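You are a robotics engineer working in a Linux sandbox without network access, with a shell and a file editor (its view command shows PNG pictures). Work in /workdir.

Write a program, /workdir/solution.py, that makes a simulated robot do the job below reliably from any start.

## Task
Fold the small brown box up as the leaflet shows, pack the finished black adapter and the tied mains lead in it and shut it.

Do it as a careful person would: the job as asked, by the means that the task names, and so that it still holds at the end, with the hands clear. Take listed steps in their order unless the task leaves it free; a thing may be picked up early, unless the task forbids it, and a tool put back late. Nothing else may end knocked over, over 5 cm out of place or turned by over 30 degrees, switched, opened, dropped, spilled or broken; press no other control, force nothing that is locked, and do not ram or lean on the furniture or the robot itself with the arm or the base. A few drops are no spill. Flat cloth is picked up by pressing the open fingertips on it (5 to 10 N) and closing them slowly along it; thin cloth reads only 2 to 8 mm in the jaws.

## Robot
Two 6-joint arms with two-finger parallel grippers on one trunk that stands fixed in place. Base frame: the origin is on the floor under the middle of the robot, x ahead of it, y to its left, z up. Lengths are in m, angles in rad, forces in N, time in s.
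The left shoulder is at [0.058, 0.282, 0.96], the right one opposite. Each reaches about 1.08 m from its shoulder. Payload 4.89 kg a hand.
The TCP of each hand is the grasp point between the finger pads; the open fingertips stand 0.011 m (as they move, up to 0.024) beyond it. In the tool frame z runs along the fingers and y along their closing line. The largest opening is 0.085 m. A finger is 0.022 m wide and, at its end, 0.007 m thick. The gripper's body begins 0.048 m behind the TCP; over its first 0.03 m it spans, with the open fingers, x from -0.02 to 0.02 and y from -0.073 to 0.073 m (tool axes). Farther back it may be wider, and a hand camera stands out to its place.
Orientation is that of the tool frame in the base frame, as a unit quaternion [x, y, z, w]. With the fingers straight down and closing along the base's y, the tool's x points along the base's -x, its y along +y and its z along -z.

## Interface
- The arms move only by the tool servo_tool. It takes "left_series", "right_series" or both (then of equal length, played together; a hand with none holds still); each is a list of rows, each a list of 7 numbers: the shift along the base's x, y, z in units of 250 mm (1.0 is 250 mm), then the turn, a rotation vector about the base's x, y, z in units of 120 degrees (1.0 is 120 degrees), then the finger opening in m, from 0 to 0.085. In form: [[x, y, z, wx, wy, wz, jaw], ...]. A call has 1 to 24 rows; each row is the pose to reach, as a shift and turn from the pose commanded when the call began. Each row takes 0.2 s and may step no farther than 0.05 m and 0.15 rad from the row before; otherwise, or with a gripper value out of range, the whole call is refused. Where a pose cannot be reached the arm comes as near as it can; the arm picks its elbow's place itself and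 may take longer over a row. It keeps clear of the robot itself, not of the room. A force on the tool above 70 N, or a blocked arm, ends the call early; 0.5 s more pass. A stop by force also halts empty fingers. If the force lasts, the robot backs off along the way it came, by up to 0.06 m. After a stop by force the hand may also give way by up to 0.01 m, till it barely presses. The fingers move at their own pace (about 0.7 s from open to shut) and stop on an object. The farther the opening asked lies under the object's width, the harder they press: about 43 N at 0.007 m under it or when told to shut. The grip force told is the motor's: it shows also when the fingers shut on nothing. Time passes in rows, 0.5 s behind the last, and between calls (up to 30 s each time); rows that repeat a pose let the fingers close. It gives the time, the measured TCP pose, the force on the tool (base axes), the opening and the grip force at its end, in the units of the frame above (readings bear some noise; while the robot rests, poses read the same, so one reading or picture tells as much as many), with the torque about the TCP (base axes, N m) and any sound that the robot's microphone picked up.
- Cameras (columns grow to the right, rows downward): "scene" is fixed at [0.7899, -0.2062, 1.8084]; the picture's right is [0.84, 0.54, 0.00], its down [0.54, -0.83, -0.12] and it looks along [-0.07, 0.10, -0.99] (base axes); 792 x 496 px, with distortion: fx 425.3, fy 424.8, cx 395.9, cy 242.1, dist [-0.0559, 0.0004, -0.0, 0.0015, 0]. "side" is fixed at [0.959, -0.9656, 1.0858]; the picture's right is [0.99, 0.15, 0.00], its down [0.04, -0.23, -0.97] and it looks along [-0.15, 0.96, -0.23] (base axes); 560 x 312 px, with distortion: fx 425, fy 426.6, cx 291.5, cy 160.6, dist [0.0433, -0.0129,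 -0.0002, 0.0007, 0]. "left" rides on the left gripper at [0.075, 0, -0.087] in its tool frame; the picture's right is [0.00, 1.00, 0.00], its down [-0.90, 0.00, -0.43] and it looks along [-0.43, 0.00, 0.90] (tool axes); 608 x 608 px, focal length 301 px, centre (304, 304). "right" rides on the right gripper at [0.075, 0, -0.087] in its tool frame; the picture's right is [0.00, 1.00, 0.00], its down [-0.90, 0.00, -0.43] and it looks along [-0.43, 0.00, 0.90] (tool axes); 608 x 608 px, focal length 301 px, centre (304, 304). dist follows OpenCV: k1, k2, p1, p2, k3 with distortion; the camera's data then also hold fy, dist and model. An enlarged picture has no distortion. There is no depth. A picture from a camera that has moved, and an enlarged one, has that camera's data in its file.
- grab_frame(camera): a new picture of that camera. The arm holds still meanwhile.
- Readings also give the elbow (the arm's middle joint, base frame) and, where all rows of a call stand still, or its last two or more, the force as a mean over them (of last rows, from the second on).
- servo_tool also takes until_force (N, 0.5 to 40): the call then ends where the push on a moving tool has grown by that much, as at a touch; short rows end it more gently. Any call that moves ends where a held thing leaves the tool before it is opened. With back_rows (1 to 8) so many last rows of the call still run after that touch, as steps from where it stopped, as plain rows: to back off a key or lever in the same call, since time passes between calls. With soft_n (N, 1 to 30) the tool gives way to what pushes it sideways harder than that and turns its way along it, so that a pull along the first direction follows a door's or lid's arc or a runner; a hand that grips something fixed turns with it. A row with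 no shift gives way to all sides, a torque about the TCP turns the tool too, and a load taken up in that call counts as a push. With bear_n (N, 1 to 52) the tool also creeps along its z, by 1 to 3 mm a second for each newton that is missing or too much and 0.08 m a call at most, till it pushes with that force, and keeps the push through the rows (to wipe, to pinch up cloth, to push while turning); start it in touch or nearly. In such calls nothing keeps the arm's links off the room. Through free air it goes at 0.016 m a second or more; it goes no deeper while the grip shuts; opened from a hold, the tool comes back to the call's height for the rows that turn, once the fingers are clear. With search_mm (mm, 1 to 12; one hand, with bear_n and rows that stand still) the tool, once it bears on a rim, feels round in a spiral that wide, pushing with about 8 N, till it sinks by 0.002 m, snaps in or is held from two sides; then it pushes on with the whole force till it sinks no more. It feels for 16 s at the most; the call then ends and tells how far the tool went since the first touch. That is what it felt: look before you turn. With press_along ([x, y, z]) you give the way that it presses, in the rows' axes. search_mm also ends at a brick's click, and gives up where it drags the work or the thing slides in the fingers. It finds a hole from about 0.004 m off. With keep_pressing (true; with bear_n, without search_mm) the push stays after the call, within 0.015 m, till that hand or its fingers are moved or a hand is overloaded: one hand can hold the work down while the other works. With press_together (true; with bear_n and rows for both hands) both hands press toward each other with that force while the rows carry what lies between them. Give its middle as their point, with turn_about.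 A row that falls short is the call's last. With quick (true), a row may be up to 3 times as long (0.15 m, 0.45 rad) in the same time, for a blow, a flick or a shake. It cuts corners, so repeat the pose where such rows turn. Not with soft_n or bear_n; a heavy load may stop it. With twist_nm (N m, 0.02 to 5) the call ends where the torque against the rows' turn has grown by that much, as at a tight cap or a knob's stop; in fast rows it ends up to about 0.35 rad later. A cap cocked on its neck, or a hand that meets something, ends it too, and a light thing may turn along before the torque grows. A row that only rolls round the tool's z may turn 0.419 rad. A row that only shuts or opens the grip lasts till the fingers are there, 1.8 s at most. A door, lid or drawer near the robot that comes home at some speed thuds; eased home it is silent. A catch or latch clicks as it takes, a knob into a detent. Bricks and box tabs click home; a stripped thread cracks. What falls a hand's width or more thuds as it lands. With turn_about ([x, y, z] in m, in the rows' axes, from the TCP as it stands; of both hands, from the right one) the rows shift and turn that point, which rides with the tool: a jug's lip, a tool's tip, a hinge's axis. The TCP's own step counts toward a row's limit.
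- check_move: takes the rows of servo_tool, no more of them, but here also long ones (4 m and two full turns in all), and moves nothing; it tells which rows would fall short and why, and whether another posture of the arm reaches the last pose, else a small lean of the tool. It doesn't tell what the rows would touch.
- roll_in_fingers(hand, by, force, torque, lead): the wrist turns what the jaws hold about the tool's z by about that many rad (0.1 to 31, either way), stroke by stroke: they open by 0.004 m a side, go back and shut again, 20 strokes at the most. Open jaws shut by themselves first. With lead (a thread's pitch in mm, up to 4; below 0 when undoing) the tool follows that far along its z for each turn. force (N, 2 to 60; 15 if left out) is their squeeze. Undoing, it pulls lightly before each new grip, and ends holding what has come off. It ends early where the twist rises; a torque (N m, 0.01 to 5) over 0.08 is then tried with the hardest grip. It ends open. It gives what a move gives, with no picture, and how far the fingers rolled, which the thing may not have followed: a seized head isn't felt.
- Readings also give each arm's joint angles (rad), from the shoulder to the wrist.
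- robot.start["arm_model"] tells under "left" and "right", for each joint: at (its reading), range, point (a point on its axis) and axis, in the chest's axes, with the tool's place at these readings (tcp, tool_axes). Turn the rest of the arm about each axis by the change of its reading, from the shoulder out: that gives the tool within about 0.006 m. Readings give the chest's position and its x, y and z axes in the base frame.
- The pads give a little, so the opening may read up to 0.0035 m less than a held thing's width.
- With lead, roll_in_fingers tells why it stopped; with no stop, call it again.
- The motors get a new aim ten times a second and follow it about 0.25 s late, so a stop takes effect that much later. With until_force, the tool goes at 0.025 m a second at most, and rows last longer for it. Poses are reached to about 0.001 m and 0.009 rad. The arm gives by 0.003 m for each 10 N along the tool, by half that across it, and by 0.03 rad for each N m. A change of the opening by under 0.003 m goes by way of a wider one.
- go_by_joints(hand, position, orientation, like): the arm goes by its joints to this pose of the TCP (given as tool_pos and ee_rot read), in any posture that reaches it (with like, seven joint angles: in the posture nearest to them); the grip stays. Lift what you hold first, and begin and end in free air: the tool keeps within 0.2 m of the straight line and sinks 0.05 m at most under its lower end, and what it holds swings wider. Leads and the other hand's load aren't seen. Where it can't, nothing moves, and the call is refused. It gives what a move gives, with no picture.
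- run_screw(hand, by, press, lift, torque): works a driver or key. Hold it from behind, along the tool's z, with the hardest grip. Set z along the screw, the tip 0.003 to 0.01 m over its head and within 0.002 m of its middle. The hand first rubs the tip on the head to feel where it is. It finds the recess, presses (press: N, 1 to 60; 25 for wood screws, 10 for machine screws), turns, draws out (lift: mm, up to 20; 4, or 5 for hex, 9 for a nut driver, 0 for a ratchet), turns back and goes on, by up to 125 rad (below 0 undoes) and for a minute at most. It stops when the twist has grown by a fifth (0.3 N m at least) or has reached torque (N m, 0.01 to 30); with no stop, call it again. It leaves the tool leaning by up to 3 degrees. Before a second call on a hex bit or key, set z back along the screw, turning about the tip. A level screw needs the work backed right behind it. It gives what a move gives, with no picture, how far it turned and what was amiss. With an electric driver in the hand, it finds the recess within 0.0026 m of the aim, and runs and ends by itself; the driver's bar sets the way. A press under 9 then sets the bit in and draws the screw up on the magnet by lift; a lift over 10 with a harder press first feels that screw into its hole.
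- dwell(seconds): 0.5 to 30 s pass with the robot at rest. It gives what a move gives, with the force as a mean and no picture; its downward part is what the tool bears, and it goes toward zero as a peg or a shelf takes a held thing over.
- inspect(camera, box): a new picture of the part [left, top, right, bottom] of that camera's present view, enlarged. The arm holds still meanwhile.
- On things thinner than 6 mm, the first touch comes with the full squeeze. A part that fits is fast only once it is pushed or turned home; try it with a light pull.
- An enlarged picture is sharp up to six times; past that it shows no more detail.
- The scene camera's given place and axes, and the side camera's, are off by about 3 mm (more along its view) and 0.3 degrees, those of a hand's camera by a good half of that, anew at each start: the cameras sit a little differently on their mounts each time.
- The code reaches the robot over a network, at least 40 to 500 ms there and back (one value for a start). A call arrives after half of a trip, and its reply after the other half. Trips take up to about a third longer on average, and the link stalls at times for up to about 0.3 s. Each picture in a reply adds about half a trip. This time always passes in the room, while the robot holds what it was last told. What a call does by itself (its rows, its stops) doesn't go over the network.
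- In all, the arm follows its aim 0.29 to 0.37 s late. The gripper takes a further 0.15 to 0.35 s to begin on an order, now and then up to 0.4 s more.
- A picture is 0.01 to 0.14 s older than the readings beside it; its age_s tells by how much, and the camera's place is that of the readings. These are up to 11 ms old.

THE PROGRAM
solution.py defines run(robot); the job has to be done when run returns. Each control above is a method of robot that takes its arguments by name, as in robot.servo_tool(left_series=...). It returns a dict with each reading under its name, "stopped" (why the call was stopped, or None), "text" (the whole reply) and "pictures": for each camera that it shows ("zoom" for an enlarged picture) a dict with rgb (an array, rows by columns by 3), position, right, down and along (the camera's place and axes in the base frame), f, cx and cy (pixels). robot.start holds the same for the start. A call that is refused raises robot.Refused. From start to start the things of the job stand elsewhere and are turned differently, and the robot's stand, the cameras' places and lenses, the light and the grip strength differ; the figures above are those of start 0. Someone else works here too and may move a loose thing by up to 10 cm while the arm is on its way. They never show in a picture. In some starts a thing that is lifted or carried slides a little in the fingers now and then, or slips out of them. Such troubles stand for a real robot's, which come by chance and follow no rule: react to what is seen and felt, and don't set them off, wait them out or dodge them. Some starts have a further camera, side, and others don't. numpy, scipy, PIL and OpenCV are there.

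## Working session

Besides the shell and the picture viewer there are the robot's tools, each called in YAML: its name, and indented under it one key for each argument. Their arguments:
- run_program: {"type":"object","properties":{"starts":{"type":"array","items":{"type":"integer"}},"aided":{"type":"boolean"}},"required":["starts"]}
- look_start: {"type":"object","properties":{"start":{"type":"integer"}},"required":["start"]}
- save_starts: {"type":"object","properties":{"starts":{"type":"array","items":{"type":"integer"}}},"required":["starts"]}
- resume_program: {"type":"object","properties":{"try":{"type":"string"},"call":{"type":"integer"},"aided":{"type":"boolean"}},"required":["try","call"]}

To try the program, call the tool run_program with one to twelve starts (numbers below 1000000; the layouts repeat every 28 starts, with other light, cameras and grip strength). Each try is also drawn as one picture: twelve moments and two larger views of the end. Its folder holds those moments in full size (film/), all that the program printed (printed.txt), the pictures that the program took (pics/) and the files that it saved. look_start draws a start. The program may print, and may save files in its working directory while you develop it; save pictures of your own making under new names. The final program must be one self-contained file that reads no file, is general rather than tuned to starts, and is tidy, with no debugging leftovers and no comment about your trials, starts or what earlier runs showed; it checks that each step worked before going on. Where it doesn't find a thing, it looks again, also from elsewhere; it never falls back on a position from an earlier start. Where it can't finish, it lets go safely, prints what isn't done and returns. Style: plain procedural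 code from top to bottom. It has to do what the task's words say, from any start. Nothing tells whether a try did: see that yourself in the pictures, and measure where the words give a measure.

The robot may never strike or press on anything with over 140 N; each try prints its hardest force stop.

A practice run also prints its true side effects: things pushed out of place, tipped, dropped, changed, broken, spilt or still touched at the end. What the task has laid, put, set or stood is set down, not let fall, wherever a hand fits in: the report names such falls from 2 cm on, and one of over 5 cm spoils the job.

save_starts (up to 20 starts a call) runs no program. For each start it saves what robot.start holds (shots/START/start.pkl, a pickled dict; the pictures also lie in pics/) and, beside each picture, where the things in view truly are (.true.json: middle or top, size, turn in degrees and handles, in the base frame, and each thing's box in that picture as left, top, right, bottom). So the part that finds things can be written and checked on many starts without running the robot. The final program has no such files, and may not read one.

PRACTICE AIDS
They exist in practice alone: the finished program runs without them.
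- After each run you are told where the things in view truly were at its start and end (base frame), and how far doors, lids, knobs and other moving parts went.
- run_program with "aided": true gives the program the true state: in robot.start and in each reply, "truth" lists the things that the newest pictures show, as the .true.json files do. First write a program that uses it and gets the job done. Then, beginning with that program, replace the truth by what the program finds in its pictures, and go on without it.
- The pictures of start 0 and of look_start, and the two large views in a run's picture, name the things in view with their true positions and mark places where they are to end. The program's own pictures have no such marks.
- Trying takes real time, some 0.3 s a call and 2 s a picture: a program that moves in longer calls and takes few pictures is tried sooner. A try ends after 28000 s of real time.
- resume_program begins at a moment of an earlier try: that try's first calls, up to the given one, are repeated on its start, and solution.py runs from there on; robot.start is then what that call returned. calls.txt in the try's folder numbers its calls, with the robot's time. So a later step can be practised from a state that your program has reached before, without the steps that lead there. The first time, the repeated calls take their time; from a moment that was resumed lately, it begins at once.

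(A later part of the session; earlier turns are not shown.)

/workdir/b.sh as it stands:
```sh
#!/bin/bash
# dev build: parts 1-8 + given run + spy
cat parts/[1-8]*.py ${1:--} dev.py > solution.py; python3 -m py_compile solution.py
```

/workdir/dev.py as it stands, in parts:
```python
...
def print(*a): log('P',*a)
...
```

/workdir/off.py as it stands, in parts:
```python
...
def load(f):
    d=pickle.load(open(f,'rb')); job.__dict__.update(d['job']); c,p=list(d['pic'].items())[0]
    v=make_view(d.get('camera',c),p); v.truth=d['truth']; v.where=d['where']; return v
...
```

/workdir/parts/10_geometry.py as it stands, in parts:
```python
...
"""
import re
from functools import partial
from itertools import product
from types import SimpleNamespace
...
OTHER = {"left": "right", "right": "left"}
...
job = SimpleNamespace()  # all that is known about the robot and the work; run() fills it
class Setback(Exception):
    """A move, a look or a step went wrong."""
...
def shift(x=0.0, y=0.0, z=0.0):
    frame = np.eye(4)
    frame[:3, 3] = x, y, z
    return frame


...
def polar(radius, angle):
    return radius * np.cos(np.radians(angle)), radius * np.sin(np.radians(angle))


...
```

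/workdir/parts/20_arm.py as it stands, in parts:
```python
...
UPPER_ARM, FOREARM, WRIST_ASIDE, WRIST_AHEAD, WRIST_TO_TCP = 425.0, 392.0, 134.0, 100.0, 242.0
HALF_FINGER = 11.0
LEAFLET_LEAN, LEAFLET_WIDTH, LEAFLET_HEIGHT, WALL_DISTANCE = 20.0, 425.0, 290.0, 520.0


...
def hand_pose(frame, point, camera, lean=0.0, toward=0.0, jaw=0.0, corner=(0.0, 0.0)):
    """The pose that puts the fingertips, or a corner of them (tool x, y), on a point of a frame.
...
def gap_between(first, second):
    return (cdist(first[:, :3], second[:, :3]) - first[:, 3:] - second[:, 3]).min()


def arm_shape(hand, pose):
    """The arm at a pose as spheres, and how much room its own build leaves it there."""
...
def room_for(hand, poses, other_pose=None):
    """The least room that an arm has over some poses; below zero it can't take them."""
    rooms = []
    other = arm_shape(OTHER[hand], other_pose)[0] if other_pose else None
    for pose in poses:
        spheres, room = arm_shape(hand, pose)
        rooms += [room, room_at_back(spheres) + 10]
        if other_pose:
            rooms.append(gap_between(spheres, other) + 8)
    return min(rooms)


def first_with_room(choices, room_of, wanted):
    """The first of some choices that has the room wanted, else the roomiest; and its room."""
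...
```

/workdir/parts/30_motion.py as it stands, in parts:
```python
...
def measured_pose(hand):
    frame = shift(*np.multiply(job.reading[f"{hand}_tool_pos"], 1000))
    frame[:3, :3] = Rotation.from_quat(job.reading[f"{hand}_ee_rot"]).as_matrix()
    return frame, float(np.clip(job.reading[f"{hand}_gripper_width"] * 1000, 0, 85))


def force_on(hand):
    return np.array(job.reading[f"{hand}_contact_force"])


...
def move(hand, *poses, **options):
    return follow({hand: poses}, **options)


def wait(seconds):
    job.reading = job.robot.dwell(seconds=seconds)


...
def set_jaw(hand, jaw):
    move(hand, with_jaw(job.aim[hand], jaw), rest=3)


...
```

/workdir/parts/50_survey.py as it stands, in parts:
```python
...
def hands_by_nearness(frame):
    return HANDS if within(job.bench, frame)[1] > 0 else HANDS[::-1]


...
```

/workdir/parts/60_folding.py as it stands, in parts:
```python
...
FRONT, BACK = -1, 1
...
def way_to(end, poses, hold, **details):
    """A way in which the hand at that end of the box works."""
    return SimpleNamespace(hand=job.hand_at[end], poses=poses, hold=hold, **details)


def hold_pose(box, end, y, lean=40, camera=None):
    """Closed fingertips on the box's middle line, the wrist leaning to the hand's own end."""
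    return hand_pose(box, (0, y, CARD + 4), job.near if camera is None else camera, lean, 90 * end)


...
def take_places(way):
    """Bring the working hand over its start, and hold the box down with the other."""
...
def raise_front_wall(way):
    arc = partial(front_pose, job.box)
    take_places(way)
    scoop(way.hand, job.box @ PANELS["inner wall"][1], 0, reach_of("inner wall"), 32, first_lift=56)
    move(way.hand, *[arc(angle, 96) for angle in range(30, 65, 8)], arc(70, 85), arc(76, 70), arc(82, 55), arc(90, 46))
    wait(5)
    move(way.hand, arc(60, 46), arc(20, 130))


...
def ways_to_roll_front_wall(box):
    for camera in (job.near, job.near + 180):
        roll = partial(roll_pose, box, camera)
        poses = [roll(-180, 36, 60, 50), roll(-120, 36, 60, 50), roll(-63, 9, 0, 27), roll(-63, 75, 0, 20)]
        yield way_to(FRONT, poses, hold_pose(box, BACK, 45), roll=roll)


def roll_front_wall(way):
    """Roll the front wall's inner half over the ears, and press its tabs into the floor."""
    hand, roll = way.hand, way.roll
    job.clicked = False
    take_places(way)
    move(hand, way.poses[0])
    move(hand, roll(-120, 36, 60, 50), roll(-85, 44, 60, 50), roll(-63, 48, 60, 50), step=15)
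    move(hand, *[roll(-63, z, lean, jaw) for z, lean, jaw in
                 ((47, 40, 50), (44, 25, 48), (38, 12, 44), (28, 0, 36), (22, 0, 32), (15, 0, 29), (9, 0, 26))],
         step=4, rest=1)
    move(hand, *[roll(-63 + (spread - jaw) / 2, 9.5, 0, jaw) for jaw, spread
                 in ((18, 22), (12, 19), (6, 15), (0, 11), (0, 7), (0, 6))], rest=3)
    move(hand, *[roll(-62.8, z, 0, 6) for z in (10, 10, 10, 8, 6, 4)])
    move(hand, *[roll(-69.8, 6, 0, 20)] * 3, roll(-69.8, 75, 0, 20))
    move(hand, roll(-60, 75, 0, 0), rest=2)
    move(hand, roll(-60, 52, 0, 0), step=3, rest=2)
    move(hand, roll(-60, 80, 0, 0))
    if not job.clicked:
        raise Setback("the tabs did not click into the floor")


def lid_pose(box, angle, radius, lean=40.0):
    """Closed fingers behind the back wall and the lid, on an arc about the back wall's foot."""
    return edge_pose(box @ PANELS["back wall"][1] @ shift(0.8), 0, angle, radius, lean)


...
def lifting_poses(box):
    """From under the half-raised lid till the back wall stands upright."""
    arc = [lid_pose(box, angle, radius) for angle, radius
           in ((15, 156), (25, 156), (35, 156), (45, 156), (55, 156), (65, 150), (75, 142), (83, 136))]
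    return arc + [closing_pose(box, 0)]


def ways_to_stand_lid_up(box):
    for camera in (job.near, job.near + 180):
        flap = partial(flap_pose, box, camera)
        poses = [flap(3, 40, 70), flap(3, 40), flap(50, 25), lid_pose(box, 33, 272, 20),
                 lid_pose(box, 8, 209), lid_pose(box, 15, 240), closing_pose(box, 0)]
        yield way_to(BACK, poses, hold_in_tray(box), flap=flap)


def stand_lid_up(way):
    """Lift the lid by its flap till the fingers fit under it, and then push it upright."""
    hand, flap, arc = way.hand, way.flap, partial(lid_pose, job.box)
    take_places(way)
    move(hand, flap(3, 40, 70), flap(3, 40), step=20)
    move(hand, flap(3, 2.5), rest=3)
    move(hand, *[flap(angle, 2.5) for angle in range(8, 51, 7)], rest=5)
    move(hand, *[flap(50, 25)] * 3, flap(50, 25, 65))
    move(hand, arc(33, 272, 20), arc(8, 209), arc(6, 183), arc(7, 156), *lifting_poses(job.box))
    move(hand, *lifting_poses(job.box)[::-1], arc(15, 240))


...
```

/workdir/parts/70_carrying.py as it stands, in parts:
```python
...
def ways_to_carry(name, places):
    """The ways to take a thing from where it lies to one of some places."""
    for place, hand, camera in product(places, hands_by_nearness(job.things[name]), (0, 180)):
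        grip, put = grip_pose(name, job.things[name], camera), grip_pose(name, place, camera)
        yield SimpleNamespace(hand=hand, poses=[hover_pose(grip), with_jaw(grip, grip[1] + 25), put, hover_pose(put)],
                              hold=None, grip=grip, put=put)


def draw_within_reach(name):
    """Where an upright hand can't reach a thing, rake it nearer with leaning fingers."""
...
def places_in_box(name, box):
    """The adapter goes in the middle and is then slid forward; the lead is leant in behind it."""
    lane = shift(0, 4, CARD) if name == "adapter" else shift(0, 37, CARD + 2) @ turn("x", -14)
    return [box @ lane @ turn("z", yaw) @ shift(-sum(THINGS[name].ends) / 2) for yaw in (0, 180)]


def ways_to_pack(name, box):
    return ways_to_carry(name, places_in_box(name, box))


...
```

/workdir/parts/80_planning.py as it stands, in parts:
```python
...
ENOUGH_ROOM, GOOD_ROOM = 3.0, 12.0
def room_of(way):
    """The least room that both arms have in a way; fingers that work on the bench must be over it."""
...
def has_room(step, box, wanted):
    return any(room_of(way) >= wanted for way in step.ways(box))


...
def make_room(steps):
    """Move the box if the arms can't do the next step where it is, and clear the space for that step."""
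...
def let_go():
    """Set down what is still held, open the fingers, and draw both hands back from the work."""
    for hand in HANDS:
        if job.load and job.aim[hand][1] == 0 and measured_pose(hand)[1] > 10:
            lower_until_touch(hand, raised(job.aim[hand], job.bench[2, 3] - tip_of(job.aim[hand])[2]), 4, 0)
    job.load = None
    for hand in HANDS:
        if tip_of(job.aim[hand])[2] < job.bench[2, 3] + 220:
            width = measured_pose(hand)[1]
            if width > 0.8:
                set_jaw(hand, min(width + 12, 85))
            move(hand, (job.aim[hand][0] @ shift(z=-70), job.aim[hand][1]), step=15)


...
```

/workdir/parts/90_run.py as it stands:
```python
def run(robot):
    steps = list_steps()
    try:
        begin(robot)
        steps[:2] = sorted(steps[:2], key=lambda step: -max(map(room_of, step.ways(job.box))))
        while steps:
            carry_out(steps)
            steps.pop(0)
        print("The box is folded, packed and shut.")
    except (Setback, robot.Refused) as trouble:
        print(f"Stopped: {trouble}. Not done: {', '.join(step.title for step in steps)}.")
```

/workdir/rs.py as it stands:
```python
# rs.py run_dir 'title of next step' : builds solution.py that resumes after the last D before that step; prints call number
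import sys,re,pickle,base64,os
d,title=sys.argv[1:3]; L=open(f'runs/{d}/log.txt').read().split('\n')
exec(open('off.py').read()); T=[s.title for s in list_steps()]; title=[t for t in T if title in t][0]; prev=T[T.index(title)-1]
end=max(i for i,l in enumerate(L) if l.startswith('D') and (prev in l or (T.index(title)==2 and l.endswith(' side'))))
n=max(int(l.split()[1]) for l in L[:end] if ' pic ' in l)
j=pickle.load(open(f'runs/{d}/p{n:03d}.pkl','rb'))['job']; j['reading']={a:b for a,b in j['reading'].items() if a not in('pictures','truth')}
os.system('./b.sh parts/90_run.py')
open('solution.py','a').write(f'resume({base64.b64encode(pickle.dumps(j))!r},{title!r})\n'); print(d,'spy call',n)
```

```bash
cd /workdir && python3 - <<'E'
def sub(f,*pairs):
    f='parts/'+f; s=open(f).read()
    for a,b in pairs:
        assert a in s,a
        s=s.replace(a,b)
    open(f,'w').write(s)
open('ed.py','w').write('''def sub(f,*pairs):
    import glob
    f=glob.glob('parts/'+f+'*')[0]; s=open(f).read()
    for a,b in pairs:
        if isinstance(a,tuple):
            i=s.index(a[0]); j=s.index(a[1],i+1) if a[1] else len(s); s=s[:i]+b+s[j:]
        else:
            assert a in s,a
            s=s.replace(a,b)
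    open(f,'w').write(s)
''')
sub('60_folding.py',
("first_lift=56","first_lift=46"),
('''    move(hand, *[roll(-62.8, z, 0, 6) for z in (10, 10, 10, 8, 6, 4)])
''','''    light_grip = max(measured_pose(hand)[1] - 2, 3.5)
    move(hand, *[roll(-59.8 - light_grip / 2, z, 0, light_grip) for z in (10, 10, 10, 7, 4, 1, -2, -2, 5)])
'''),
('''range(8, 51, 7)], rest=5)
    move(hand, *[flap(50, 25)] * 3, flap(50, 25, 65))
    move(hand, arc(33, 272, 20), arc(8, 209), arc(6, 183), arc(7, 156), *lifting_poses(job.box))
''','''range(8, 58, 7)])
    wait(5)
    move(hand, *[flap(57, 25)] * 3, flap(57, 25, 65))
    move(hand, arc(38, 272, 20), arc(10, 225), arc(3.5, 190, 26), arc(4, 165, 26), arc(8, 156))
    move(hand, *lifting_poses(job.box))
'''),
("flap(50, 25), lid_pose(box, 33, 272, 20),\n                 lid_pose(box, 8, 209)","flap(57, 25), lid_pose(box, 38, 272, 20),\n                 lid_pose(box, 3.5, 190, 26)"))
sub('20_arm.py',
('''    other = arm_shape(OTHER[hand], other_pose)[0] if other_pose else None''','''    other = arm_shape(OTHER[hand], other_pose)[0] + ARM_MARGINS if other_pose else None'''),
("gap_between(spheres, other) + 8","gap_between(spheres + ARM_MARGINS, other)"),
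("HALF_FINGER = 11.0\n","HALF_FINGER = 11.0\nARM_MARGINS = np.outer([32] * 18 + [-4] * 36, (0, 0, 0, 1))  # the robot keeps wide of its upper arms\n"))
sub('70_carrying.py',
('''    return ways_to_carry(name, places_in_box(name, box))
''','''    """The nearer hand needs room only at the box, since it can draw the thing within its reach."""
    for way in ways_to_carry(name, places_in_box(name, box)):
        if way.hand == hands_by_nearness(job.things[name])[0]:
            del way.poses[:2]
        yield way
'''))
sub('80_planning.py',
('''            move(hand, (job.aim[hand][0] @ shift(z=-70), job.aim[hand][1]), step=15)
''','''            frame, jaw = job.aim[hand]
            retreats = [frame @ shift(z=-70)] + [shift(*polar(size, angle), 70) @ frame
                                                 for size in (0, 40) for angle in range(0, 360, 45)]
            retreat, _ = first_with_room(retreats, lambda to: room_for(hand, [(to, jaw)], job.aim[OTHER[hand]]), 8)
            with suppress(Setback):
                move(hand, (retreat, jaw), step=15)
'''),
('''                set_jaw(hand, min(width + 12, 85))''','''                with suppress(Setback):
                    set_jaw(hand, min(width + 12, 85))'''))
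sub('10_geometry.py',("import re\n","import re\nfrom contextlib import suppress\n"))
E
python3 rs.py 029_start23 'roll the'
```

```text
029_start23 spy call 124
```

resume_program:
  try: "029_start23"
  call: 124
  aided: true

```text
start 23: the program ran to its end; ended at 524 s after 74 calls; force stops 0; side effects: none; picture: runs/030_start23/film.png
truly, at the start (base frame, m): small brown box middle [0.734, -0.043, 0.741], turned 60.0 degrees; finished black adapter middle [1.004, -0.217, 0.764], turned -173.0 degrees; small brown box inside top [0.733, -0.042, 0.742], turned 60.0 degrees; tied mains lead middle [0.45, 0.175, 0.754], turned -81.0 degrees; small brown box lid flap middle [0.509, 0.086, 0.741], turned to -0.0 degrees (shut 90.0, open 0.0); small brown box right lid wing middle [0.629, 0.137, 0.741], turned to 0.0 degrees (shut 90.0, open 0.0); small brown box lid middle [0.581, 0.045, 0.741], turned to -0.0 degrees (shut 90.0, open 0.0); small brown box right back ear middle [0.713, 0.1, 0.741], turned to 0.0 degrees (shut 90.0, open 0.0); small brown box back wall middle [0.656, 0.002, 0.741], turned to -0.0 degrees (shut 90.0, open 0.0); small brown box left lid wing middle [0.526, -0.043, 0.741], turned to 0.0 degrees (shut 90.0, open 0.0); small brown box left back ear middle [0.6, -0.097, 0.741], turned to 0.0 degrees (shut 90.0, open 0.0); small brown box left side middle [0.677, -0.142, 0.741], turned to -0.0 degrees (shut 90.0, open 0.0); small brown box left front ear middle [0.754, -0.186, 0.741], turned to -0.0 degrees (shut 90.0, open 0.0); small brown box right side middle [0.791, 0.056, 0.741], turned to -0.0 degrees (shut 90.0, open 0.0); line lamp switch rocker middle [0.838, 0.343, 1.193], turned to 7.0 degrees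 (shut -7.0, open 7.0); leaflet middle [0.947, 0.123, 0.883], turned -45.0 degrees
truly, at the end (base frame, m): small brown box middle [0.715, -0.067, 0.741], turned 33.0 degrees; finished black adapter middle [1.004, -0.217, 0.764], turned -173.0 degrees; small brown box inside top [0.714, -0.066, 0.742], turned 33.0 degrees; tied mains lead middle [0.45, 0.175, 0.754], turned -81.0 degrees; small brown box inner wall middle [0.755, -0.129, 0.8], turned to 74.5 degrees (shut 90.0, open 0.0); small brown box wall top middle [0.769, -0.149, 0.786], turned to 30.6 degrees (shut 90.0, open 0.0); small brown box right front ear middle [0.794, -0.086, 0.768], turned to 89.4 degrees (shut 90.0, open 0.0); small brown box front wall middle [0.759, -0.134, 0.762], turned to 49.6 degrees (shut 90.0, open 0.0); line lamp switch rocker middle [0.838, 0.343, 1.193], turned to 7.0 degrees (shut -7.0, open 7.0); small brown box lid flap middle [0.574, 0.151, 0.741], turned to 0.0 degrees (shut 90.0, open 0.0); small brown box left front ear middle [0.701, -0.147, 0.768], turned to 89.4 degrees (shut 90.0, open 0.0); small brown box lid middle [0.619, 0.082, 0.741], turned to -0.1 degrees (shut 90.0, open 0.0); small brown box right side middle [0.786, -0.02, 0.769], turned to 91.5 degrees (shut 90.0, open 0.0); small brown box right lid wing middle [0.704, 0.141, 0.741], turned to 0.0 degrees (shut 90.0, open 0.0); small brown box left lid wing middle [0.53, 0.028, 0.741], turned to 0.0 degrees (shut 90.0, open 0.0); small brown box right back ear middle [0.729, 0.015, 0.768], turned to 88.6 degrees (shut 90.0, open 0.0)
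truly, parts that move: small brown box lid flap turns from 90 (shut) to 0 (open) degrees: -0 at the start, -0 to -0 on the way, 0 at the end; small brown box right lid wing turns from 90 (shut) to 0 (open) degrees: 0 at the start, 0 to 0 on the way, 0 at the end; small brown box lid turns from 90 (shut) to 0 (open) degrees: -0 at the start, -0.2 to 0.1 on the way, -0.1 at the end; small brown box right back ear turns from 90 (shut) to 0 (open) degrees: 0 at the start, -72.7 to 149.8 on the way, 88.6 at the end; small brown box back wall turns from 90 (shut) to 0 (open) degrees: -0 at the start, -0.3 to 0.9 on the way, 0.1 at the end; small brown box left lid wing turns from 90 (shut) to 0 (open) degrees: 0 at the start, 0 to 0.1 on the way, 0 at the end; small brown box left back ear turns from 90 (shut) to 0 (open) degrees: 0 at the start, -67 to 149.9 on the way, 88.5 at the end; small brown box left side turns from 90 (shut) to 0 (open) degrees: -0 at the start, -0 to 159.8 on the way, 91.5 at the end
```

```bash
cd /workdir && ./sm.sh 030 200; grep "f>roll_front\|f>stand_lid" runs/030*/log.txt | cut -c1-130 | head -30
```

```text
19:37:48
== 030_start23

RESUMED [np.float64(1.1), np.float64(1.9)] LS=91 RS=92 LF=90 RF=90 FW=49 IW=16
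P Trouble as I tried to roll the front wall over the ears: the tabs did not click into the floor
 a0.84 FW=49(59) WT=29(7) IW=74(6)
P Trouble as I tried to roll the front wall over the ears: the tabs did not click into the floor
 a0.84 FW=50(60) WT=30(6) IW=74(6)
P Trouble as I tried to roll the front wall over the ears: the tabs did not click into the floor
 a0.83 FW=49(59) WT=30(6) IW=74(6)
P Trouble as I tried to roll the front wall over the ears: the tabs did not click into the floor
 a0.84 FW=50(60) WT=31(6) IW=74(6)
P Stopped: could not roll the front wall over the ears. Not done: roll the front wall over the ears, raise the back wall, lay the lid back, fold up the left wing, fold up the right wing, fold up the f
   . 5 356 f>roll_front_wall  r [ 0.3 -169.7 58.8] F[-0.5 0.1 0.1] j50.1  
   . 6 358 f>roll_front_wall  r [ 1.2 -51.6 70.2] F[-0.2 -1.4 0.8] j50.1 FW=90 WT=9 IW=28 
   . 7 364 f>roll_front_wall  r [ 0.1 -49.9 11.1] F[-0.3 3.5 -1. ] j39.6 FW=89 WT=17 IW=129 
   . 8 366 f>roll_front_wall  r [ 0.1 -60.4 8.8] F[-5.8 1.3 1.5] j6.2 FW=90 WT=53 IW=126 
   . 9 369 f>roll_front_wall  r [ 1.2 -60.6 5.1] F[-0.1 -0.7 -0.3] j6.2 WT=54 IW=125 
   . 10 371 f>roll_front_wall  r [ 0.4 -60.6 74.5] F[ 0.3 -0.3 -0.1] j20.0 FW=52 WT=28 IW=75 
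   . 11 373 f>roll_front_wall  r [ 0.2 -60.3 74.6] F[ 0.2 0.5 -0.7] j0.1 FW=50 
   . 12 376 f>roll_front_wall  r [ -0.2 -60.1 57.4] F[-4.9 -0.2 10.2] j0.1 WT=31 IW=88 
   . 13 376 f>roll_front_wall  r [ 1.8 -58.9 80.3] F[-0.4 -0. 0.4] j0.1 WT=29 IW=75 
   . 23 400 f>roll_front_wall  r [ -0.2 -167.2 56.7] F[ 0.6 -0.7 -0.1] j50.2  
   . 24 403 f>roll_front_wall  r [ -0.5 -51.1 69.3] F[ 0.8 -0.6 0.2] j50.5 FW=88 
   . 25 407 f>roll_front_wall  r [ 0.2 -50.1 10.3] F[-0. -2.4 2.4] j25.7 WT=40 IW=117 
   . 26 410 f>roll_front_wall  r [ 0.4 -59.6 9.7] F[-2.7 -1. 1.7] j6.5 FW=90 WT=54 IW=125 
   . 27 412 f>roll_front_wall  r [ 0.6 -59.6 4.4] F[ 3.9 -0.5 -1.6] j6.5  
   . 28 416 f>roll_front_wall  r [ 1.4 -59.2 74.5] F[-0.5 -0.9 0.7] j20.1 FW=52 WT=29 IW=75 
   . 29 418 f>roll_front_wall  r [ 1.2 -59.1 74.7] F[ 0.2 0.3 -0.9] j0.0  
   . 30 420 f>roll_front_wall  r [ 1.2 -59.3 57.4] F[-1.3 1.8 11.2] j0.0 FW=50 WT=32 IW=86 
   . 31 421 f>roll_front_wall  r [ 0.6 -59.7 79.9] F[0.6 0.7 0.2] j0.0 WT=30 IW=75 
   . 41 444 f>roll_front_wall  r [ -0.5 -166.3 57.2] F[-1. 0.7 -0.7] j49.9  
   . 42 447 f>roll_front_wall  r [ -0.3 -51. 70.1] F[-0.1 -1.4 0. ] j50.5 FW=89 
   . 43 452 f>roll_front_wall  r [ 0.2 -50.2 10.5] F[-0.2 -2.6 1.7] j26.0 WT=41 IW=116 
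   . 44 454 f>roll_front_wall  r [ -0.3 -59.5 9.8] F[ 1. -2. 0.3] j6.4 FW=90 WT=53 IW=126 
   . 45 457 f>roll_front_wall  r [ 0.2 -59.3 5.4] F[ 4.1 -1.7 -0.3] j6.4 WT=55 IW=125 
   . 46 459 f>roll_front_wall  r [ -1.5 -61. 75.1] F[-0.5 -0.2 0.1] j20.0 FW=52 WT=29 IW=75 
   . 47 461 f>roll_front_wall  r [ -1. -61.1 75.6] F[ 0.2 0.3 -0.4] j0.1  
   . 48 463 f>roll_front_wall  r [ -0.2 -60.4 57.1] F[-2.1 0.6 9.7] j0.1 FW=49 WT=32 IW=86 
   . 49 464 f>roll_front_wall  r [ -1.1 -60.1 80.6] F[-0.1 -0.2 -0.2] j0.1 WT=30 IW=75 
   . 60 492 f>roll_front_wall  r [ -1. -166.4 56.9] F[ 0.2 -0. -0.6] j50.1  
   . 61 494 f>roll_front_wall  r [ -0.5 -51.5 69.8] F[-1. -1. 0.7] j50.5 FW=88 
   . 62 500 f>roll_front_wall  r [ -0.4 -50.9 9.4] F[ 0.4 -0.9 0.6] j26.0 FW=89 WT=42 IW=116 
```

```bash
cd /workdir && python3 - <<'E'
from ed import sub
sub('60',(("    light_grip = max(","    if not job.clicked"),'''    grip = lambda lean, z, jaw=7: hand_pose(job.box, (0, -59.8, z), way.camera, lean, job.near, jaw)
    move(hand, *[grip(0, 10, 8)] * 3, grip(15, 16, 8), grip(40, 26, 8), rest=2)
    for z in (22, 19, 16, 13, 10, 7, 4):
        move(hand, grip(40, z, 8), rest=1)
        if job.clicked or force_on(hand)[2] > 45: break
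    move(hand, *[grip(40, 20, 8)]*2, *[grip(40, 20, 22)] * 3, grip(40, 80, 22))
'''),("hold_pose(box, BACK, 45), roll=roll)","hold_pose(box, BACK, 45), roll=roll, camera=camera)"),
("""    for camera in (job.near, job.near + 180):
        roll =""","""    for camera in (job.near + 180, job.near):
        roll ="""))
E
python3 rs.py 029_start23 'roll the'; cat > t4.py <<'E'
from off import *
for r,n in(('029_start23',124),('029_start8',None),('029_start0',None),('029_start3',None),('029_start16',None),('028_start14',None),('028_start17',None)):
    fs=sorted(glob.glob(f'runs/{r}/p[0-9]*.pkl')); load(fs[-1])
    print(r,[round(room_of(w)) for w in ways_to_roll_front_wall(job.box)],[[round(room_for(job.hand_at[FRONT],[hand_pose(job.box,(0,-60,20),job.near+c,l,job.near+t,7) for l in (0,20,40)],hold_pose(job.box,BACK,45))) for c in(180,0)] for t in (0,180)])
E
python3 t4.py
```

```text
029_start23 spy call 124
029_start23 [15, 15] [[34, 59], [-26, -26]]
029_start8 [24, 46] [[-108, -108], [3, 59]]
029_start0 [9, 9] [[31, 31], [59, 59]]
029_start3 [46, 46] [[53, 59], [24, 51]]
029_start16 [14, 14] [[35, 59], [-27, -27]]
028_start14 [27, 46] [[45, 59], [17, 51]]
028_start17 [10, 46] [[41, 59], [16, 59]]
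```

```bash
cd /workdir; ls runs | tail -3; sed -n '/^def roll_pose/,/^def lid_pose/p' parts/60_folding.py; tail -c 100 solution.py
```

```text
029_start3
029_start8
030_start23
def roll_pose(box, camera, y, z, lean, jaw):
    """Open fingers that lean to the front, with the lower pad's tip at y and z."""
    return hand_pose(box, (0, y, z), camera, lean, -90, jaw, corner=(0, polar(jaw / 2, camera)[0]))


def ways_to_roll_front_wall(box):
    for camera in (job.near + 180, job.near):
        roll = partial(roll_pose, box, camera)
        poses = [roll(-180, 36, 60, 50), roll(-120, 36, 60, 50), roll(-63, 9, 0, 27), roll(-63, 75, 0, 20)]
        yield way_to(FRONT, poses, hold_pose(box, BACK, 45), roll=roll, camera=camera)


def roll_front_wall(way):
    """Roll the front wall's inner half over the ears, and press its tabs into the floor."""
    hand, roll = way.hand, way.roll
    job.clicked = False
    take_places(way)
    move(hand, way.poses[0])
    move(hand, roll(-120, 36, 60, 50), roll(-85, 44, 60, 50), roll(-63, 48, 60, 50), step=15)
    move(hand, *[roll(-63, z, lean, jaw) for z, lean, jaw in
                 ((47, 40, 50), (44, 25, 48), (38, 12, 44), (28, 0, 36), (22, 0, 32), (15, 0, 29), (9, 0, 26))],
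         step=4, rest=1)
    move(hand, *[roll(-63 + (spread - jaw) / 2, 9.5, 0, jaw) for jaw, spread
                 in ((18, 22), (12, 19), (6, 15), (0, 11), (0, 7), (0, 6))], rest=3)
    grip = lambda lean, z, jaw=7: hand_pose(job.box, (0, -59.8, z), way.camera, lean, job.near, jaw)
    move(hand, *[grip(0, 10, 8)] * 3, grip(15, 16, 8), grip(40, 26, 8), rest=2)
    for z in (22, 19, 16, 13, 10, 7, 4):
        move(hand, grip(40, z, 8), rest=1)
        if job.clicked or force_on(hand)[2] > 45: break
    move(hand, *[grip(40, 20, 8)]*2, *[grip(40, 20, 22)] * 3, grip(40, 80, 22))
    if not job.clicked:
        raise Setback("the tabs did not click into the floor")


def lid_pose(box, angle, radius, lean=40.0):
AAPA/lHSUYowHaGFuZF9hdJR9lChLAWh7Sv////9ognWMBG5lYXKUS7R1Lg==','roll the front wall over the ears')
```

resume_program:
  try: "029_start23"
  call: 124
  aided: true

```text
start 23: the program ran to its end; ended at 552 s after 97 calls; force stops 0; side effects: none; picture: runs/031_start23/film.png
truly, at the start (base frame, m): small brown box middle [0.734, -0.043, 0.741], turned 60.0 degrees; finished black adapter middle [1.004, -0.217, 0.764], turned -173.0 degrees; small brown box inside top [0.733, -0.042, 0.742], turned 60.0 degrees; tied mains lead middle [0.45, 0.175, 0.754], turned -81.0 degrees; small brown box lid flap middle [0.509, 0.086, 0.741], turned to -0.0 degrees (shut 90.0, open 0.0); small brown box right lid wing middle [0.629, 0.137, 0.741], turned to 0.0 degrees (shut 90.0, open 0.0); small brown box lid middle [0.581, 0.045, 0.741], turned to -0.0 degrees (shut 90.0, open 0.0); small brown box right back ear middle [0.713, 0.1, 0.741], turned to 0.0 degrees (shut 90.0, open 0.0); small brown box back wall middle [0.656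, 0.002, 0.741], turned to -0.0 degrees (shut 90.0, open 0.0); small brown box left lid wing middle [0.526, -0.043, 0.741], turned to 0.0 degrees (shut 90.0, open 0.0); small brown box left back ear middle [0.6, -0.097, 0.741], turned to 0.0 degrees (shut 90.0, open 0.0); small brown box left side middle [0.677, -0.142, 0.741], turned to -0.0 degrees (shut 90.0, open 0.0); small brown box left front ear middle [0.754, -0.186, 0.741], turned to -0.0 degrees (shut 90.0, open 0.0); small brown box right side middle [0.791, 0.056, 0.741], turned to -0.0 degrees (shut 90.0, open 0.0); line lamp switch rocker middle [0.838, 0.343, 1.193], turned to 7.0 degrees (shut -7.0, open 7.0); leaflet middle [0.947, 0.123, 0.883], turned -45.0 degrees
truly, at the end (base frame, m): small brown box middle [0.716, -0.068, 0.741], turned 33.0 degrees; finished black adapter middle [1.004, -0.217, 0.764], turned -173.0 degrees; small brown box inside top [0.716, -0.067, 0.742], turned 33.0 degrees; tied mains lead middle [0.45, 0.175, 0.754], turned -81.0 degrees; small brown box inner wall middle [0.755, -0.127, 0.798], turned to 74.1 degrees (shut 90.0, open 0.0); small brown box wall top middle [0.77, -0.149, 0.788], turned to 36.4 degrees (shut 90.0, open 0.0); small brown box right front ear middle [0.796, -0.087, 0.768], turned to 89.4 degrees (shut 90.0, open 0.0); small brown box front wall middle [0.76, -0.134, 0.763], turned to 52.0 degrees (shut 90.0, open 0.0); line lamp switch rocker middle [0.838, 0.343, 1.193], turned to 7.0 degrees (shut -7.0, open 7.0); small brown box left front ear middle [0.703, -0.149, 0.768], turned to 89.4 degrees (shut 90.0, open 0.0); small brown box lid flap middle [0.574, 0.148, 0.741], turned to 0.0 degrees (shut 90.0, open 0.0); small brown box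 lid middle [0.619, 0.079, 0.741], turned to -0.1 degrees (shut 90.0, open 0.0); small brown box right side middle [0.788, -0.021, 0.769], turned to 91.4 degrees (shut 90.0, open 0.0); small brown box right lid wing middle [0.704, 0.139, 0.741], turned to 0.1 degrees (shut 90.0, open 0.0); small brown box left lid wing middle [0.531, 0.025, 0.741], turned to 0.0 degrees (shut 90.0, open 0.0); small brown box left side middle [0.645, -0.115, 0.769], turned to 91.4 degrees (shut 90.0, open 0.0)
truly, parts that move: small brown box lid flap turns from 90 (shut) to 0 (open) degrees: -0 at the start, -0 to -0 on the way, 0 at the end; small brown box right lid wing turns from 90 (shut) to 0 (open) degrees: 0 at the start, 0 to 0.1 on the way, 0.1 at the end; small brown box lid turns from 90 (shut) to 0 (open) degrees: -0 at the start, -0.2 to -0 on the way, -0.1 at the end; small brown box right back ear turns from 90 (shut) to 0 (open) degrees: 0 at the start, 0 to 89.2 on the way, 88.5 at the end; small brown box back wall turns from 90 (shut) to 0 (open) degrees: -0 at the start, -0 to 1.2 on the way, 0.1 at the end; small brown box left lid wing turns from 90 (shut) to 0 (open) degrees: 0 at the start, 0 to 0 on the way, 0 at the end; small brown box left back ear turns from 90 (shut) to 0 (open) degrees: 0 at the start, 0 to 89.1 on the way, 88.5 at the end; small brown box left side turns from 90 (shut) to 0 (open) degrees: -0 at the start, -0 to 91.5 on the way, 91.4 at the end
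```

```bash
cd /workdir && ./sm.sh 031 200; grep "f>roll_front\|f>stand_lid" runs/031*/log.txt | cut -c1-130 | head -24
```

```text
19:49:39
== 031_start23

RESUMED [np.float64(1.0), np.float64(1.9)] LS=91 RS=92 LF=90 RF=90 FW=49 IW=16
P Trouble as I tried to roll the front wall over the ears: the tabs did not click into the floor
 a0.83 e1.4 FW=52(66) WT=29(0) IW=74(0)
P Trouble as I tried to roll the front wall over the ears: the tabs did not click into the floor
 a0.78 FW=52(66) WT=34(0) IW=74(1)
P Trouble as I tried to roll the front wall over the ears: the tabs did not click into the floor
 a0.78 FW=52(66) WT=35(1) IW=74(1)
P Trouble as I tried to roll the front wall over the ears: the tabs did not click into the floor
 a0.79 FW=52(66) WT=36(1) IW=74(1)
P Stopped: could not roll the front wall over the ears. Not done: roll the front wall over the ears, raise the back wall, lay the lid back, fold up the left wing, fold up the right wing, fold up the f
   . 5 355 f>roll_front_wall  r [ 0.3 -169.4 58.4] F[-0.6 -0.8 -0.7] j50.2  
   . 6 358 f>roll_front_wall  r [ 0.4 -50.6 70.1] F[-0.4 -1.2 0.4] j50.2 FW=90 WT=9 IW=29 
   . 7 363 f>roll_front_wall  r [ 0.3 -50.3 9.4] F[ 0.6 -0. -0.2] j26.7 WT=18 IW=138 
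   . 8 365 f>roll_front_wall  r [ 0.3 -60.2 9.3] F[-1.2 1.8 -0.2] j6.2 WT=54 IW=126 
   . 9 368 f>roll_front_wall  r [ 0.6 -59.6 26.5] F[-0.2 2.6 1.2] j8.6 WT=48 IW=128 
   . 10 369 f>roll_front_wall  r [ 0.1 -59.6 22.3] F[0.5 2.3 1. ] j8.6  
   . 11 370 f>roll_front_wall  r [ 0. -59.6 19.2] F[-0.6 2.5 0.7] j8.6 WT=49 
   . 12 372 f>roll_front_wall  r [ 0.2 -60. 16.3] F[-0.8 1.2 1.1] j8.6  
   . 13 373 f>roll_front_wall  r [ 0.7 -59.5 13.4] F[-0.2 2.1 0.4] j8.6 IW=127 
   . 14 374 f>roll_front_wall  r [ 0.5 -59.7 11.8] F[0.5 4.5 3.7] j8.6  
   . 15 375 f>roll_front_wall  r [ 0.6 -59.5 11.3] F[1.2 1.8 9.4] j8.6 WT=51 IW=126 
   . 16 376 f>roll_front_wall  r [ 0. -59.6 10.3] F[ 0.7 2.4 13.3] j7.9 WT=60 IW=118 
   . 17 379 f>roll_front_wall  r [ 0.4 -60. 78.4] F[ 0.4 -1.1 -0.1] j22.3 FW=53 WT=29 IW=76 
   . 29 408 f>roll_front_wall  r [ 1.2 -167.5 60. ] F[ 0.5 0.4 -0.3] j50.1  
   . 30 411 f>roll_front_wall  r [ -0.1 -50.6 69.1] F[ 0.3 -1.7 0.2] j50.1 FW=90 
   ! 31 414 f>roll_front_wall  r [ 0.7 -45.2 37.4] F[ 0.4 -0.8 0.5] j34.9 WT=35 IW=93 BW=1 stopped in row 13 (right hand): the hel
   . 32 416 f>roll_front_wall  r [ 0.7 -49.7 9.1] F[0.5 1.2 0.7] j26.8 WT=43 IW=116 BW=0 
   . 33 419 f>roll_front_wall  r [ -0.1 -60. 9.2] F[ 0.1 0.4 -0.4] j6.4 WT=54 IW=126 
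   . 34 422 f>roll_front_wall  r [ -0.5 -60.2 25.6] F[ 0. 1.2 -0.5] j8.5 WT=49 IW=127 
   . 35 423 f>roll_front_wall  r [ -0.5 -59.9 22.2] F[ 0.3 -0.2 1.2] j8.5  
   . 36 424 f>roll_front_wall  r [ -0. -60.1 19.9] F[ 0.1 -0.3 1.2] j8.5  
   . 37 425 f>roll_front_wall  r [ 0.4 -60.1 16.7] F[-0.3 1.3 0.5] j8.5 WT=50 
   . 38 426 f>roll_front_wall  r [ -0.6 -60.1 13.7] F[ 0.2 -1.2 1.6] j8.5  
   . 39 428 f>roll_front_wall  r [ -0.8 -60.1 12. ] F[0.1 0.7 3.6] j8.5  
```

```bash
cd /workdir && sed -i 's/grip(40, /grip(45, /g; s/for z in (22, 19, 16, 13, 10, 7, 4):/for z in (16, 12, 9, 6, 3, 0, -3):/' parts/60_folding.py && python3 - <<'E'
from ed import sub
sub('80',('''    if not has_room(steps[0], job.box, ENOUGH_ROOM) and any''','''    if steps[0].packs:
        draw_within_reach(steps[0].packs)
    if not has_room(steps[0], job.box, ENOUGH_ROOM) and any'''))
E
python3 rs.py 029_start23 'roll the'
```

```text
029_start23 spy call 124
```

resume_program:
  try: "029_start23"
  call: 124
  aided: true

```text
start 23: the program ran to its end; ended at 562 s after 101 calls; force stops 0; side effects: none; picture: runs/032_start23/film.png
truly, at the start (base frame, m): small brown box middle [0.734, -0.043, 0.741], turned 60.0 degrees; finished black adapter middle [1.004, -0.217, 0.764], turned -173.0 degrees; small brown box inside top [0.733, -0.042, 0.742], turned 60.0 degrees; tied mains lead middle [0.45, 0.175, 0.754], turned -81.0 degrees; small brown box lid flap middle [0.509, 0.086, 0.741], turned to -0.0 degrees (shut 90.0, open 0.0); small brown box right lid wing middle [0.629, 0.137, 0.741], turned to 0.0 degrees (shut 90.0, open 0.0); small brown box lid middle [0.581, 0.045, 0.741], turned to -0.0 degrees (shut 90.0, open 0.0); small brown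 box right back ear middle [0.713, 0.1, 0.741], turned to 0.0 degrees (shut 90.0, open 0.0); small brown box back wall middle [0.656, 0.002, 0.741], turned to -0.0 degrees (shut 90.0, open 0.0); small brown box left lid wing middle [0.526, -0.043, 0.741], turned to 0.0 degrees (shut 90.0, open 0.0); small brown box left back ear middle [0.6, -0.097, 0.741], turned to 0.0 degrees (shut 90.0, open 0.0); small brown box left side middle [0.677, -0.142, 0.741], turned to -0.0 degrees (shut 90.0, open 0.0); small brown box left front ear middle [0.754, -0.186, 0.741], turned to -0.0 degrees (shut 90.0, open 0.0); small brown box right side middle [0.791, 0.056, 0.741], turned to -0.0 degrees (shut 90.0, open 0.0); line lamp switch rocker middle [0.838, 0.343, 1.193], turned to 7.0 degrees (shut -7.0, open 7.0); leaflet middle [0.947, 0.123, 0.883], turned -45.0 degrees
truly, at the end (base frame, m): small brown box middle [0.718, -0.069, 0.741], turned 34.0 degrees; finished black adapter middle [1.004, -0.217, 0.764], turned -173.0 degrees; small brown box inside top [0.717, -0.068, 0.742], turned 34.0 degrees; tied mains lead middle [0.45, 0.175, 0.754], turned -81.0 degrees; small brown box inner wall middle [0.758, -0.127, 0.796], turned to 74.8 degrees (shut 90.0, open 0.0); small brown box wall top middle [0.773, -0.149, 0.788], turned to 39.6 degrees (shut 90.0, open 0.0); small brown box right front ear middle [0.798, -0.087, 0.768], turned to 89.4 degrees (shut 90.0, open 0.0); small brown box front wall middle [0.763, -0.135, 0.763], turned to 51.9 degrees (shut 90.0, open 0.0); line lamp switch rocker middle [0.838, 0.343, 1.193], turned to 7.0 degrees (shut -7.0, open 7.0); small brown box left front ear middle [0.706, -0.15, 0.768], turned to 89.4 degrees (shut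 90.0, open 0.0); small brown box lid flap middle [0.571, 0.144, 0.741], turned to 0.0 degrees (shut 90.0, open 0.0); small brown box right side middle [0.788, -0.021, 0.769], turned to 91.3 degrees (shut 90.0, open 0.0); small brown box lid middle [0.618, 0.076, 0.741], turned to -0.0 degrees (shut 90.0, open 0.0); small brown box right lid wing middle [0.701, 0.138, 0.741], turned to 0.1 degrees (shut 90.0, open 0.0); small brown box left side middle [0.648, -0.118, 0.769], turned to 91.2 degrees (shut 90.0, open 0.0); small brown box left lid wing middle [0.531, 0.021, 0.741], turned to 0.0 degrees (shut 90.0, open 0.0)
truly, parts that move: small brown box lid flap turns from 90 (shut) to 0 (open) degrees: -0 at the start, -0 to -0 on the way, 0 at the end; small brown box right lid wing turns from 90 (shut) to 0 (open) degrees: 0 at the start, 0 to 0.1 on the way, 0.1 at the end; small brown box lid turns from 90 (shut) to 0 (open) degrees: -0 at the start, -0.2 to -0 on the way, -0 at the end; small brown box right back ear turns from 90 (shut) to 0 (open) degrees: 0 at the start, 0 to 89.2 on the way, 88.5 at the end; small brown box back wall turns from 90 (shut) to 0 (open) degrees: -0 at the start, -0 to 2.1 on the way, 0 at the end; small brown box left lid wing turns from 90 (shut) to 0 (open) degrees: 0 at the start, 0 to 0.1 on the way, 0 at the end; small brown box left back ear turns from 90 (shut) to 0 (open) degrees: 0 at the start, 0 to 89.1 on the way, 88.5 at the end; small brown box left side turns from 90 (shut) to 0 (open) degrees: -0 at the start, -0 to 91.4 on the way, 91.2 at the end
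```

```bash
cd /workdir && ./sm.sh 032 200; grep "f>roll_front\|f>stand_lid\|draw_" runs/032*/log.txt | cut -c1-130 | head -30
```

```text
20:04:21
== 032_start23

RESUMED [np.float64(1.0), np.float64(1.9)] LS=91 RS=92 LF=90 RF=90 FW=49 IW=16
P Trouble as I tried to roll the front wall over the ears: the tabs did not click into the floor
 FW52 WT=39(63) IW=75(14)
P Trouble as I tried to roll the front wall over the ears: the tabs did not click into the floor
 FW52 WT=39(64) IW=75(14)
P Trouble as I tried to roll the front wall over the ears: the tabs did not click into the floor
 FW52 WT=39(63) IW=75(14)
P Trouble as I tried to roll the front wall over the ears: the tabs did not click into the floor
 FW52 WT=40(63) IW=75(15)
P Stopped: could not roll the front wall over the ears. Not done: roll the front wall over the ears, raise the back wall, lay the lid back, fold up the left wing, fold up the right wing, fold up the f
   . 5 355 f>roll_front_wall  r [ 0.5 -169.5 57.6] F[-0.7 -0.7 -0.8] j50.2  
   . 6 358 f>roll_front_wall  r [ 0.5 -51. 68.9] F[-0.5 -1.2 0.4] j50.2 FW=90 WT=9 IW=30 
   ! 7 362 f>roll_front_wall  r [ 0.6 -49.9 13.3] F[ 0.6 -1.1 0. ] j26.2 WT=19 IW=136 BW=1 stopped in row 20 (right hand): the hel
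   . 8 363 f>roll_front_wall  r [ 0.7 -50.3 10. ] F[ 0. -0.5 1.3] j26.1 BW=0 
   . 9 366 f>roll_front_wall  r [ 0.7 -59.9 8.8] F[0.6 2.1 1. ] j6.6 WT=54 IW=126 
   . 10 369 f>roll_front_wall  r [ 0.6 -60.3 26.4] F[-0.6 0.5 -0.6] j9.0 WT=49 BW=2 
   . 11 370 f>roll_front_wall  r [ 0.2 -60.5 17.5] F[ 1.2 -0.3 2.2] j9.0 IW=127 BW=0 
   . 12 371 f>roll_front_wall  r [ -0.1 -60.7 16.6] F[-0.6 0.5 9.2] j9.0 WT=50 
   . 13 372 f>roll_front_wall  r [ -0.3 -61. 15.6] F[-4. -0.4 16.2] j8.3 WT=57 IW=120 
   . 14 373 f>roll_front_wall  r [ -0.2 -60.8 14.7] F[-3.1 -0.1 18.1] j8.7 WT=73 IW=104 
   . 15 375 f>roll_front_wall  r [ -0.2 -60.7 14.4] F[-3.4 -1. 23.5] j8.7  
   . 16 376 f>roll_front_wall  r [ -0.4 -60.9 13.9] F[-0.6 -2. 30. ] j9.1  
   . 17 377 f>roll_front_wall  r [ -0.5 -60.9 13.6] F[-4.2 0.5 36.9] j9.1  
   . 18 379 f>roll_front_wall  r [ 1.2 -61.6 79.7] F[-0.1 -0.5 -1. ] j21.9 FW=52 WT=39 IW=75 
   . 31 412 f>roll_front_wall  r [ 2.5 -169.6 56.8] F[ 0.4 -0.1 -0.4] j50.3  
   . 32 415 f>roll_front_wall  r [ 0.8 -50.6 70.1] F[ 0.1 -1.1 -1.3] j50.3 FW=89 
   . 33 419 f>roll_front_wall  r [ 1.1 -49.9 9.8] F[-0.1 -1.7 2.1] j26.5 WT=53 IW=104 
   . 34 422 f>roll_front_wall  r [ 0.6 -59.9 9.5] F[1.5 1.9 1.3] j6.6 FW=90 WT=58 IW=121 
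   . 35 425 f>roll_front_wall  r [ -0.4 -59.8 25.4] F[0.5 0.6 0.8] j8.6 IW=120 
   . 36 426 f>roll_front_wall  r [ 0.2 -59.6 16.7] F[-0.4 1.2 1.3] j8.6  
   . 37 427 f>roll_front_wall  r [ 0. -59.7 15.5] F[1.8 0.5 7.3] j8.5 WT=70 IW=109 
   . 38 428 f>roll_front_wall  r [ -0.2 -59.7 15. ] F[ 0.6 -0. 11.8] j8.5 WT=73 IW=106 
   . 39 430 f>roll_front_wall  r [ -0.2 -59.9 14.6] F[ 0.5 1.1 19.1] j8.8  
   . 40 431 f>roll_front_wall  r [ -0.4 -59.9 14.1] F[ 0.3 0.3 25.6] j8.8  
   . 41 432 f>roll_front_wall  r [ -0.8 -60. 13.8] F[-1.9 1.4 29.8] j8.8  
   . 42 433 f>roll_front_wall  r [ -0.9 -60.1 13.4] F[-1.4 1.7 37.1] j8.8  
   . 43 436 f>roll_front_wall  r [ -0.3 -59.7 80.4] F[-0.6 -0. 0.4] j21.4 FW=52 WT=39 IW=75 
   . 56 468 f>roll_front_wall  r [ 1.1 -167.2 57.5] F[ 0.1 1.2 -0.5] j49.9  
   . 57 470 f>roll_front_wall  r [ -0.5 -50.2 69.9] F[ 0.6 -1.5 0. ] j50.4 FW=89 
   . 58 476 f>roll_front_wall  r [ 0.2 -50. 8.9] F[-0.2 0.1 -1.5] j26.3 WT=54 IW=104 
```

```bash
cd /workdir && python3 - <<'E'
from ed import sub
sub('60',(("def ways_to_roll_front_wall","    if not job.clicked"),'''def clamp_pose(box, camera, z, lean, jaw=4.5):
    """The fingers astride the doubled front wall; as they lean along it, the palm comes down on its top."""
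    return hand_pose(box, (*np.add(polar(lean / 2, camera), (0, -60.2)), z), camera, lean, camera + 180, jaw)


def ways_to_roll_front_wall(box):
    for camera in (job.near + 180, job.near):
        roll, clamp = partial(roll_pose, box, camera), partial(clamp_pose, box, camera)
        poses = [roll(-180, 36, 60, 30), roll(-120, 36, 60, 30), roll(-63, 9, 0, 27),
                 clamp(12, 22), clamp(14, 45), clamp(80, 45)]
        yield way_to(FRONT, poses, hold_pose(box, BACK, 45), roll=roll, clamp=clamp)


def roll_front_wall(way):
    """Roll the front wall's inner half over the ears, and press its tabs into the floor."""
    hand, roll, clamp = way.hand, way.roll, way.clamp
    job.clicked = False
    take_places(way)
    move(hand, way.poses[0])
    move(hand, roll(-120, 36, 60, 30), roll(-85, 44, 60, 30), roll(-63, 48, 60, 30), step=15)
    move(hand, *[roll(-63, z, lean, jaw) for z, lean, jaw in
                 ((47, 40, 30), (44, 25, 34), (38, 12, 38), (28, 0, 38), (22, 0, 34), (15, 0, 30), (9, 0, 26))],
         step=4, rest=1)
    move(hand, *[roll(-63 + (spread - jaw) / 2, 9.5, 0, jaw) for jaw, spread
                 in ((18, 22), (12, 19), (6, 15), (0, 11), (0, 7), (0, 6))], rest=3)
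    move(hand, *[clamp(10, 0)] * 3, clamp(11, 15), clamp(13, 30), clamp(17, 45), rest=2)
    move(hand, clamp(4, 45), step=2, rest=3)
    move(hand, *[clamp(17, 45)] * 2, *[clamp(17, 45, 22)] * 3, clamp(80, 45, 22))
'''))
sub('80',("folds=folds or {}, packs=packs)","folds=folds or {}, packs=packs, room=ENOUGH_ROOM)"),
("ENOUGH_ROOM, GOOD_ROOM = 3.0, 12.0","ENOUGH_ROOM, AMPLE_ROOM = 3.0, 25.0"),
('''def choose(ways):
    way, room = first_with_room(ways, room_of, 25)''','''def choose(ways, wanted=0.0):
    way, room = first_with_room(ways, room_of, max(wanted, AMPLE_ROOM))'''),
('''def has_room(step, box, wanted):
    return any(room_of(way) >= wanted for''','''def has_room(step, box, spare=0.0):
    return any(room_of(way) >= step.room + spare for'''),
("for wanted, (x, y, yaw) in product((GOOD_ROOM, ENOUGH_ROOM + 3), spots):","for spare, (x, y, yaw) in product((9, 3), spots):"),
("and wanted < GOOD_ROOM)","and spare < 9)"),
("has_room(steps[most], box, wanted)","has_room(steps[most], box, spare)"),
("has_room(step, box, wanted))","has_room(step, box, spare))"),
("room_of, 25)[0]","room_of, AMPLE_ROOM)[0]"),
("has_room(steps[0], job.box, ENOUGH_ROOM)","has_room(steps[0], job.box)"),
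('''        try:
            make_room(steps)
            step.action(choose(step.ways(job.box)))
        except Setback as trouble:
            print(f"Trouble as I tried to {step.title}: {trouble}")
''','''        way = None
        try:
            make_room(steps)
            way = choose(step.ways(job.box), step.room)
            step.action(way)
        except Setback as trouble:
            print(f"Trouble as I tried to {step.title}: {trouble}")
            if way and isinstance(trouble, ShortOfAim):
                step.room = max(step.room, room_of(way) + 5)
'''))
sub('10',('''    """A move, a look or a step went wrong."""
''','''    """A move, a look or a step went wrong."""


class ShortOfAim(Setback):
    """An arm could not take a pose."""
'''))
sub('30',('raise Setback("an arm fell short','raise ShortOfAim("an arm fell short'))
E
./b.sh parts/90_run.py
```

```text
(no output)
```

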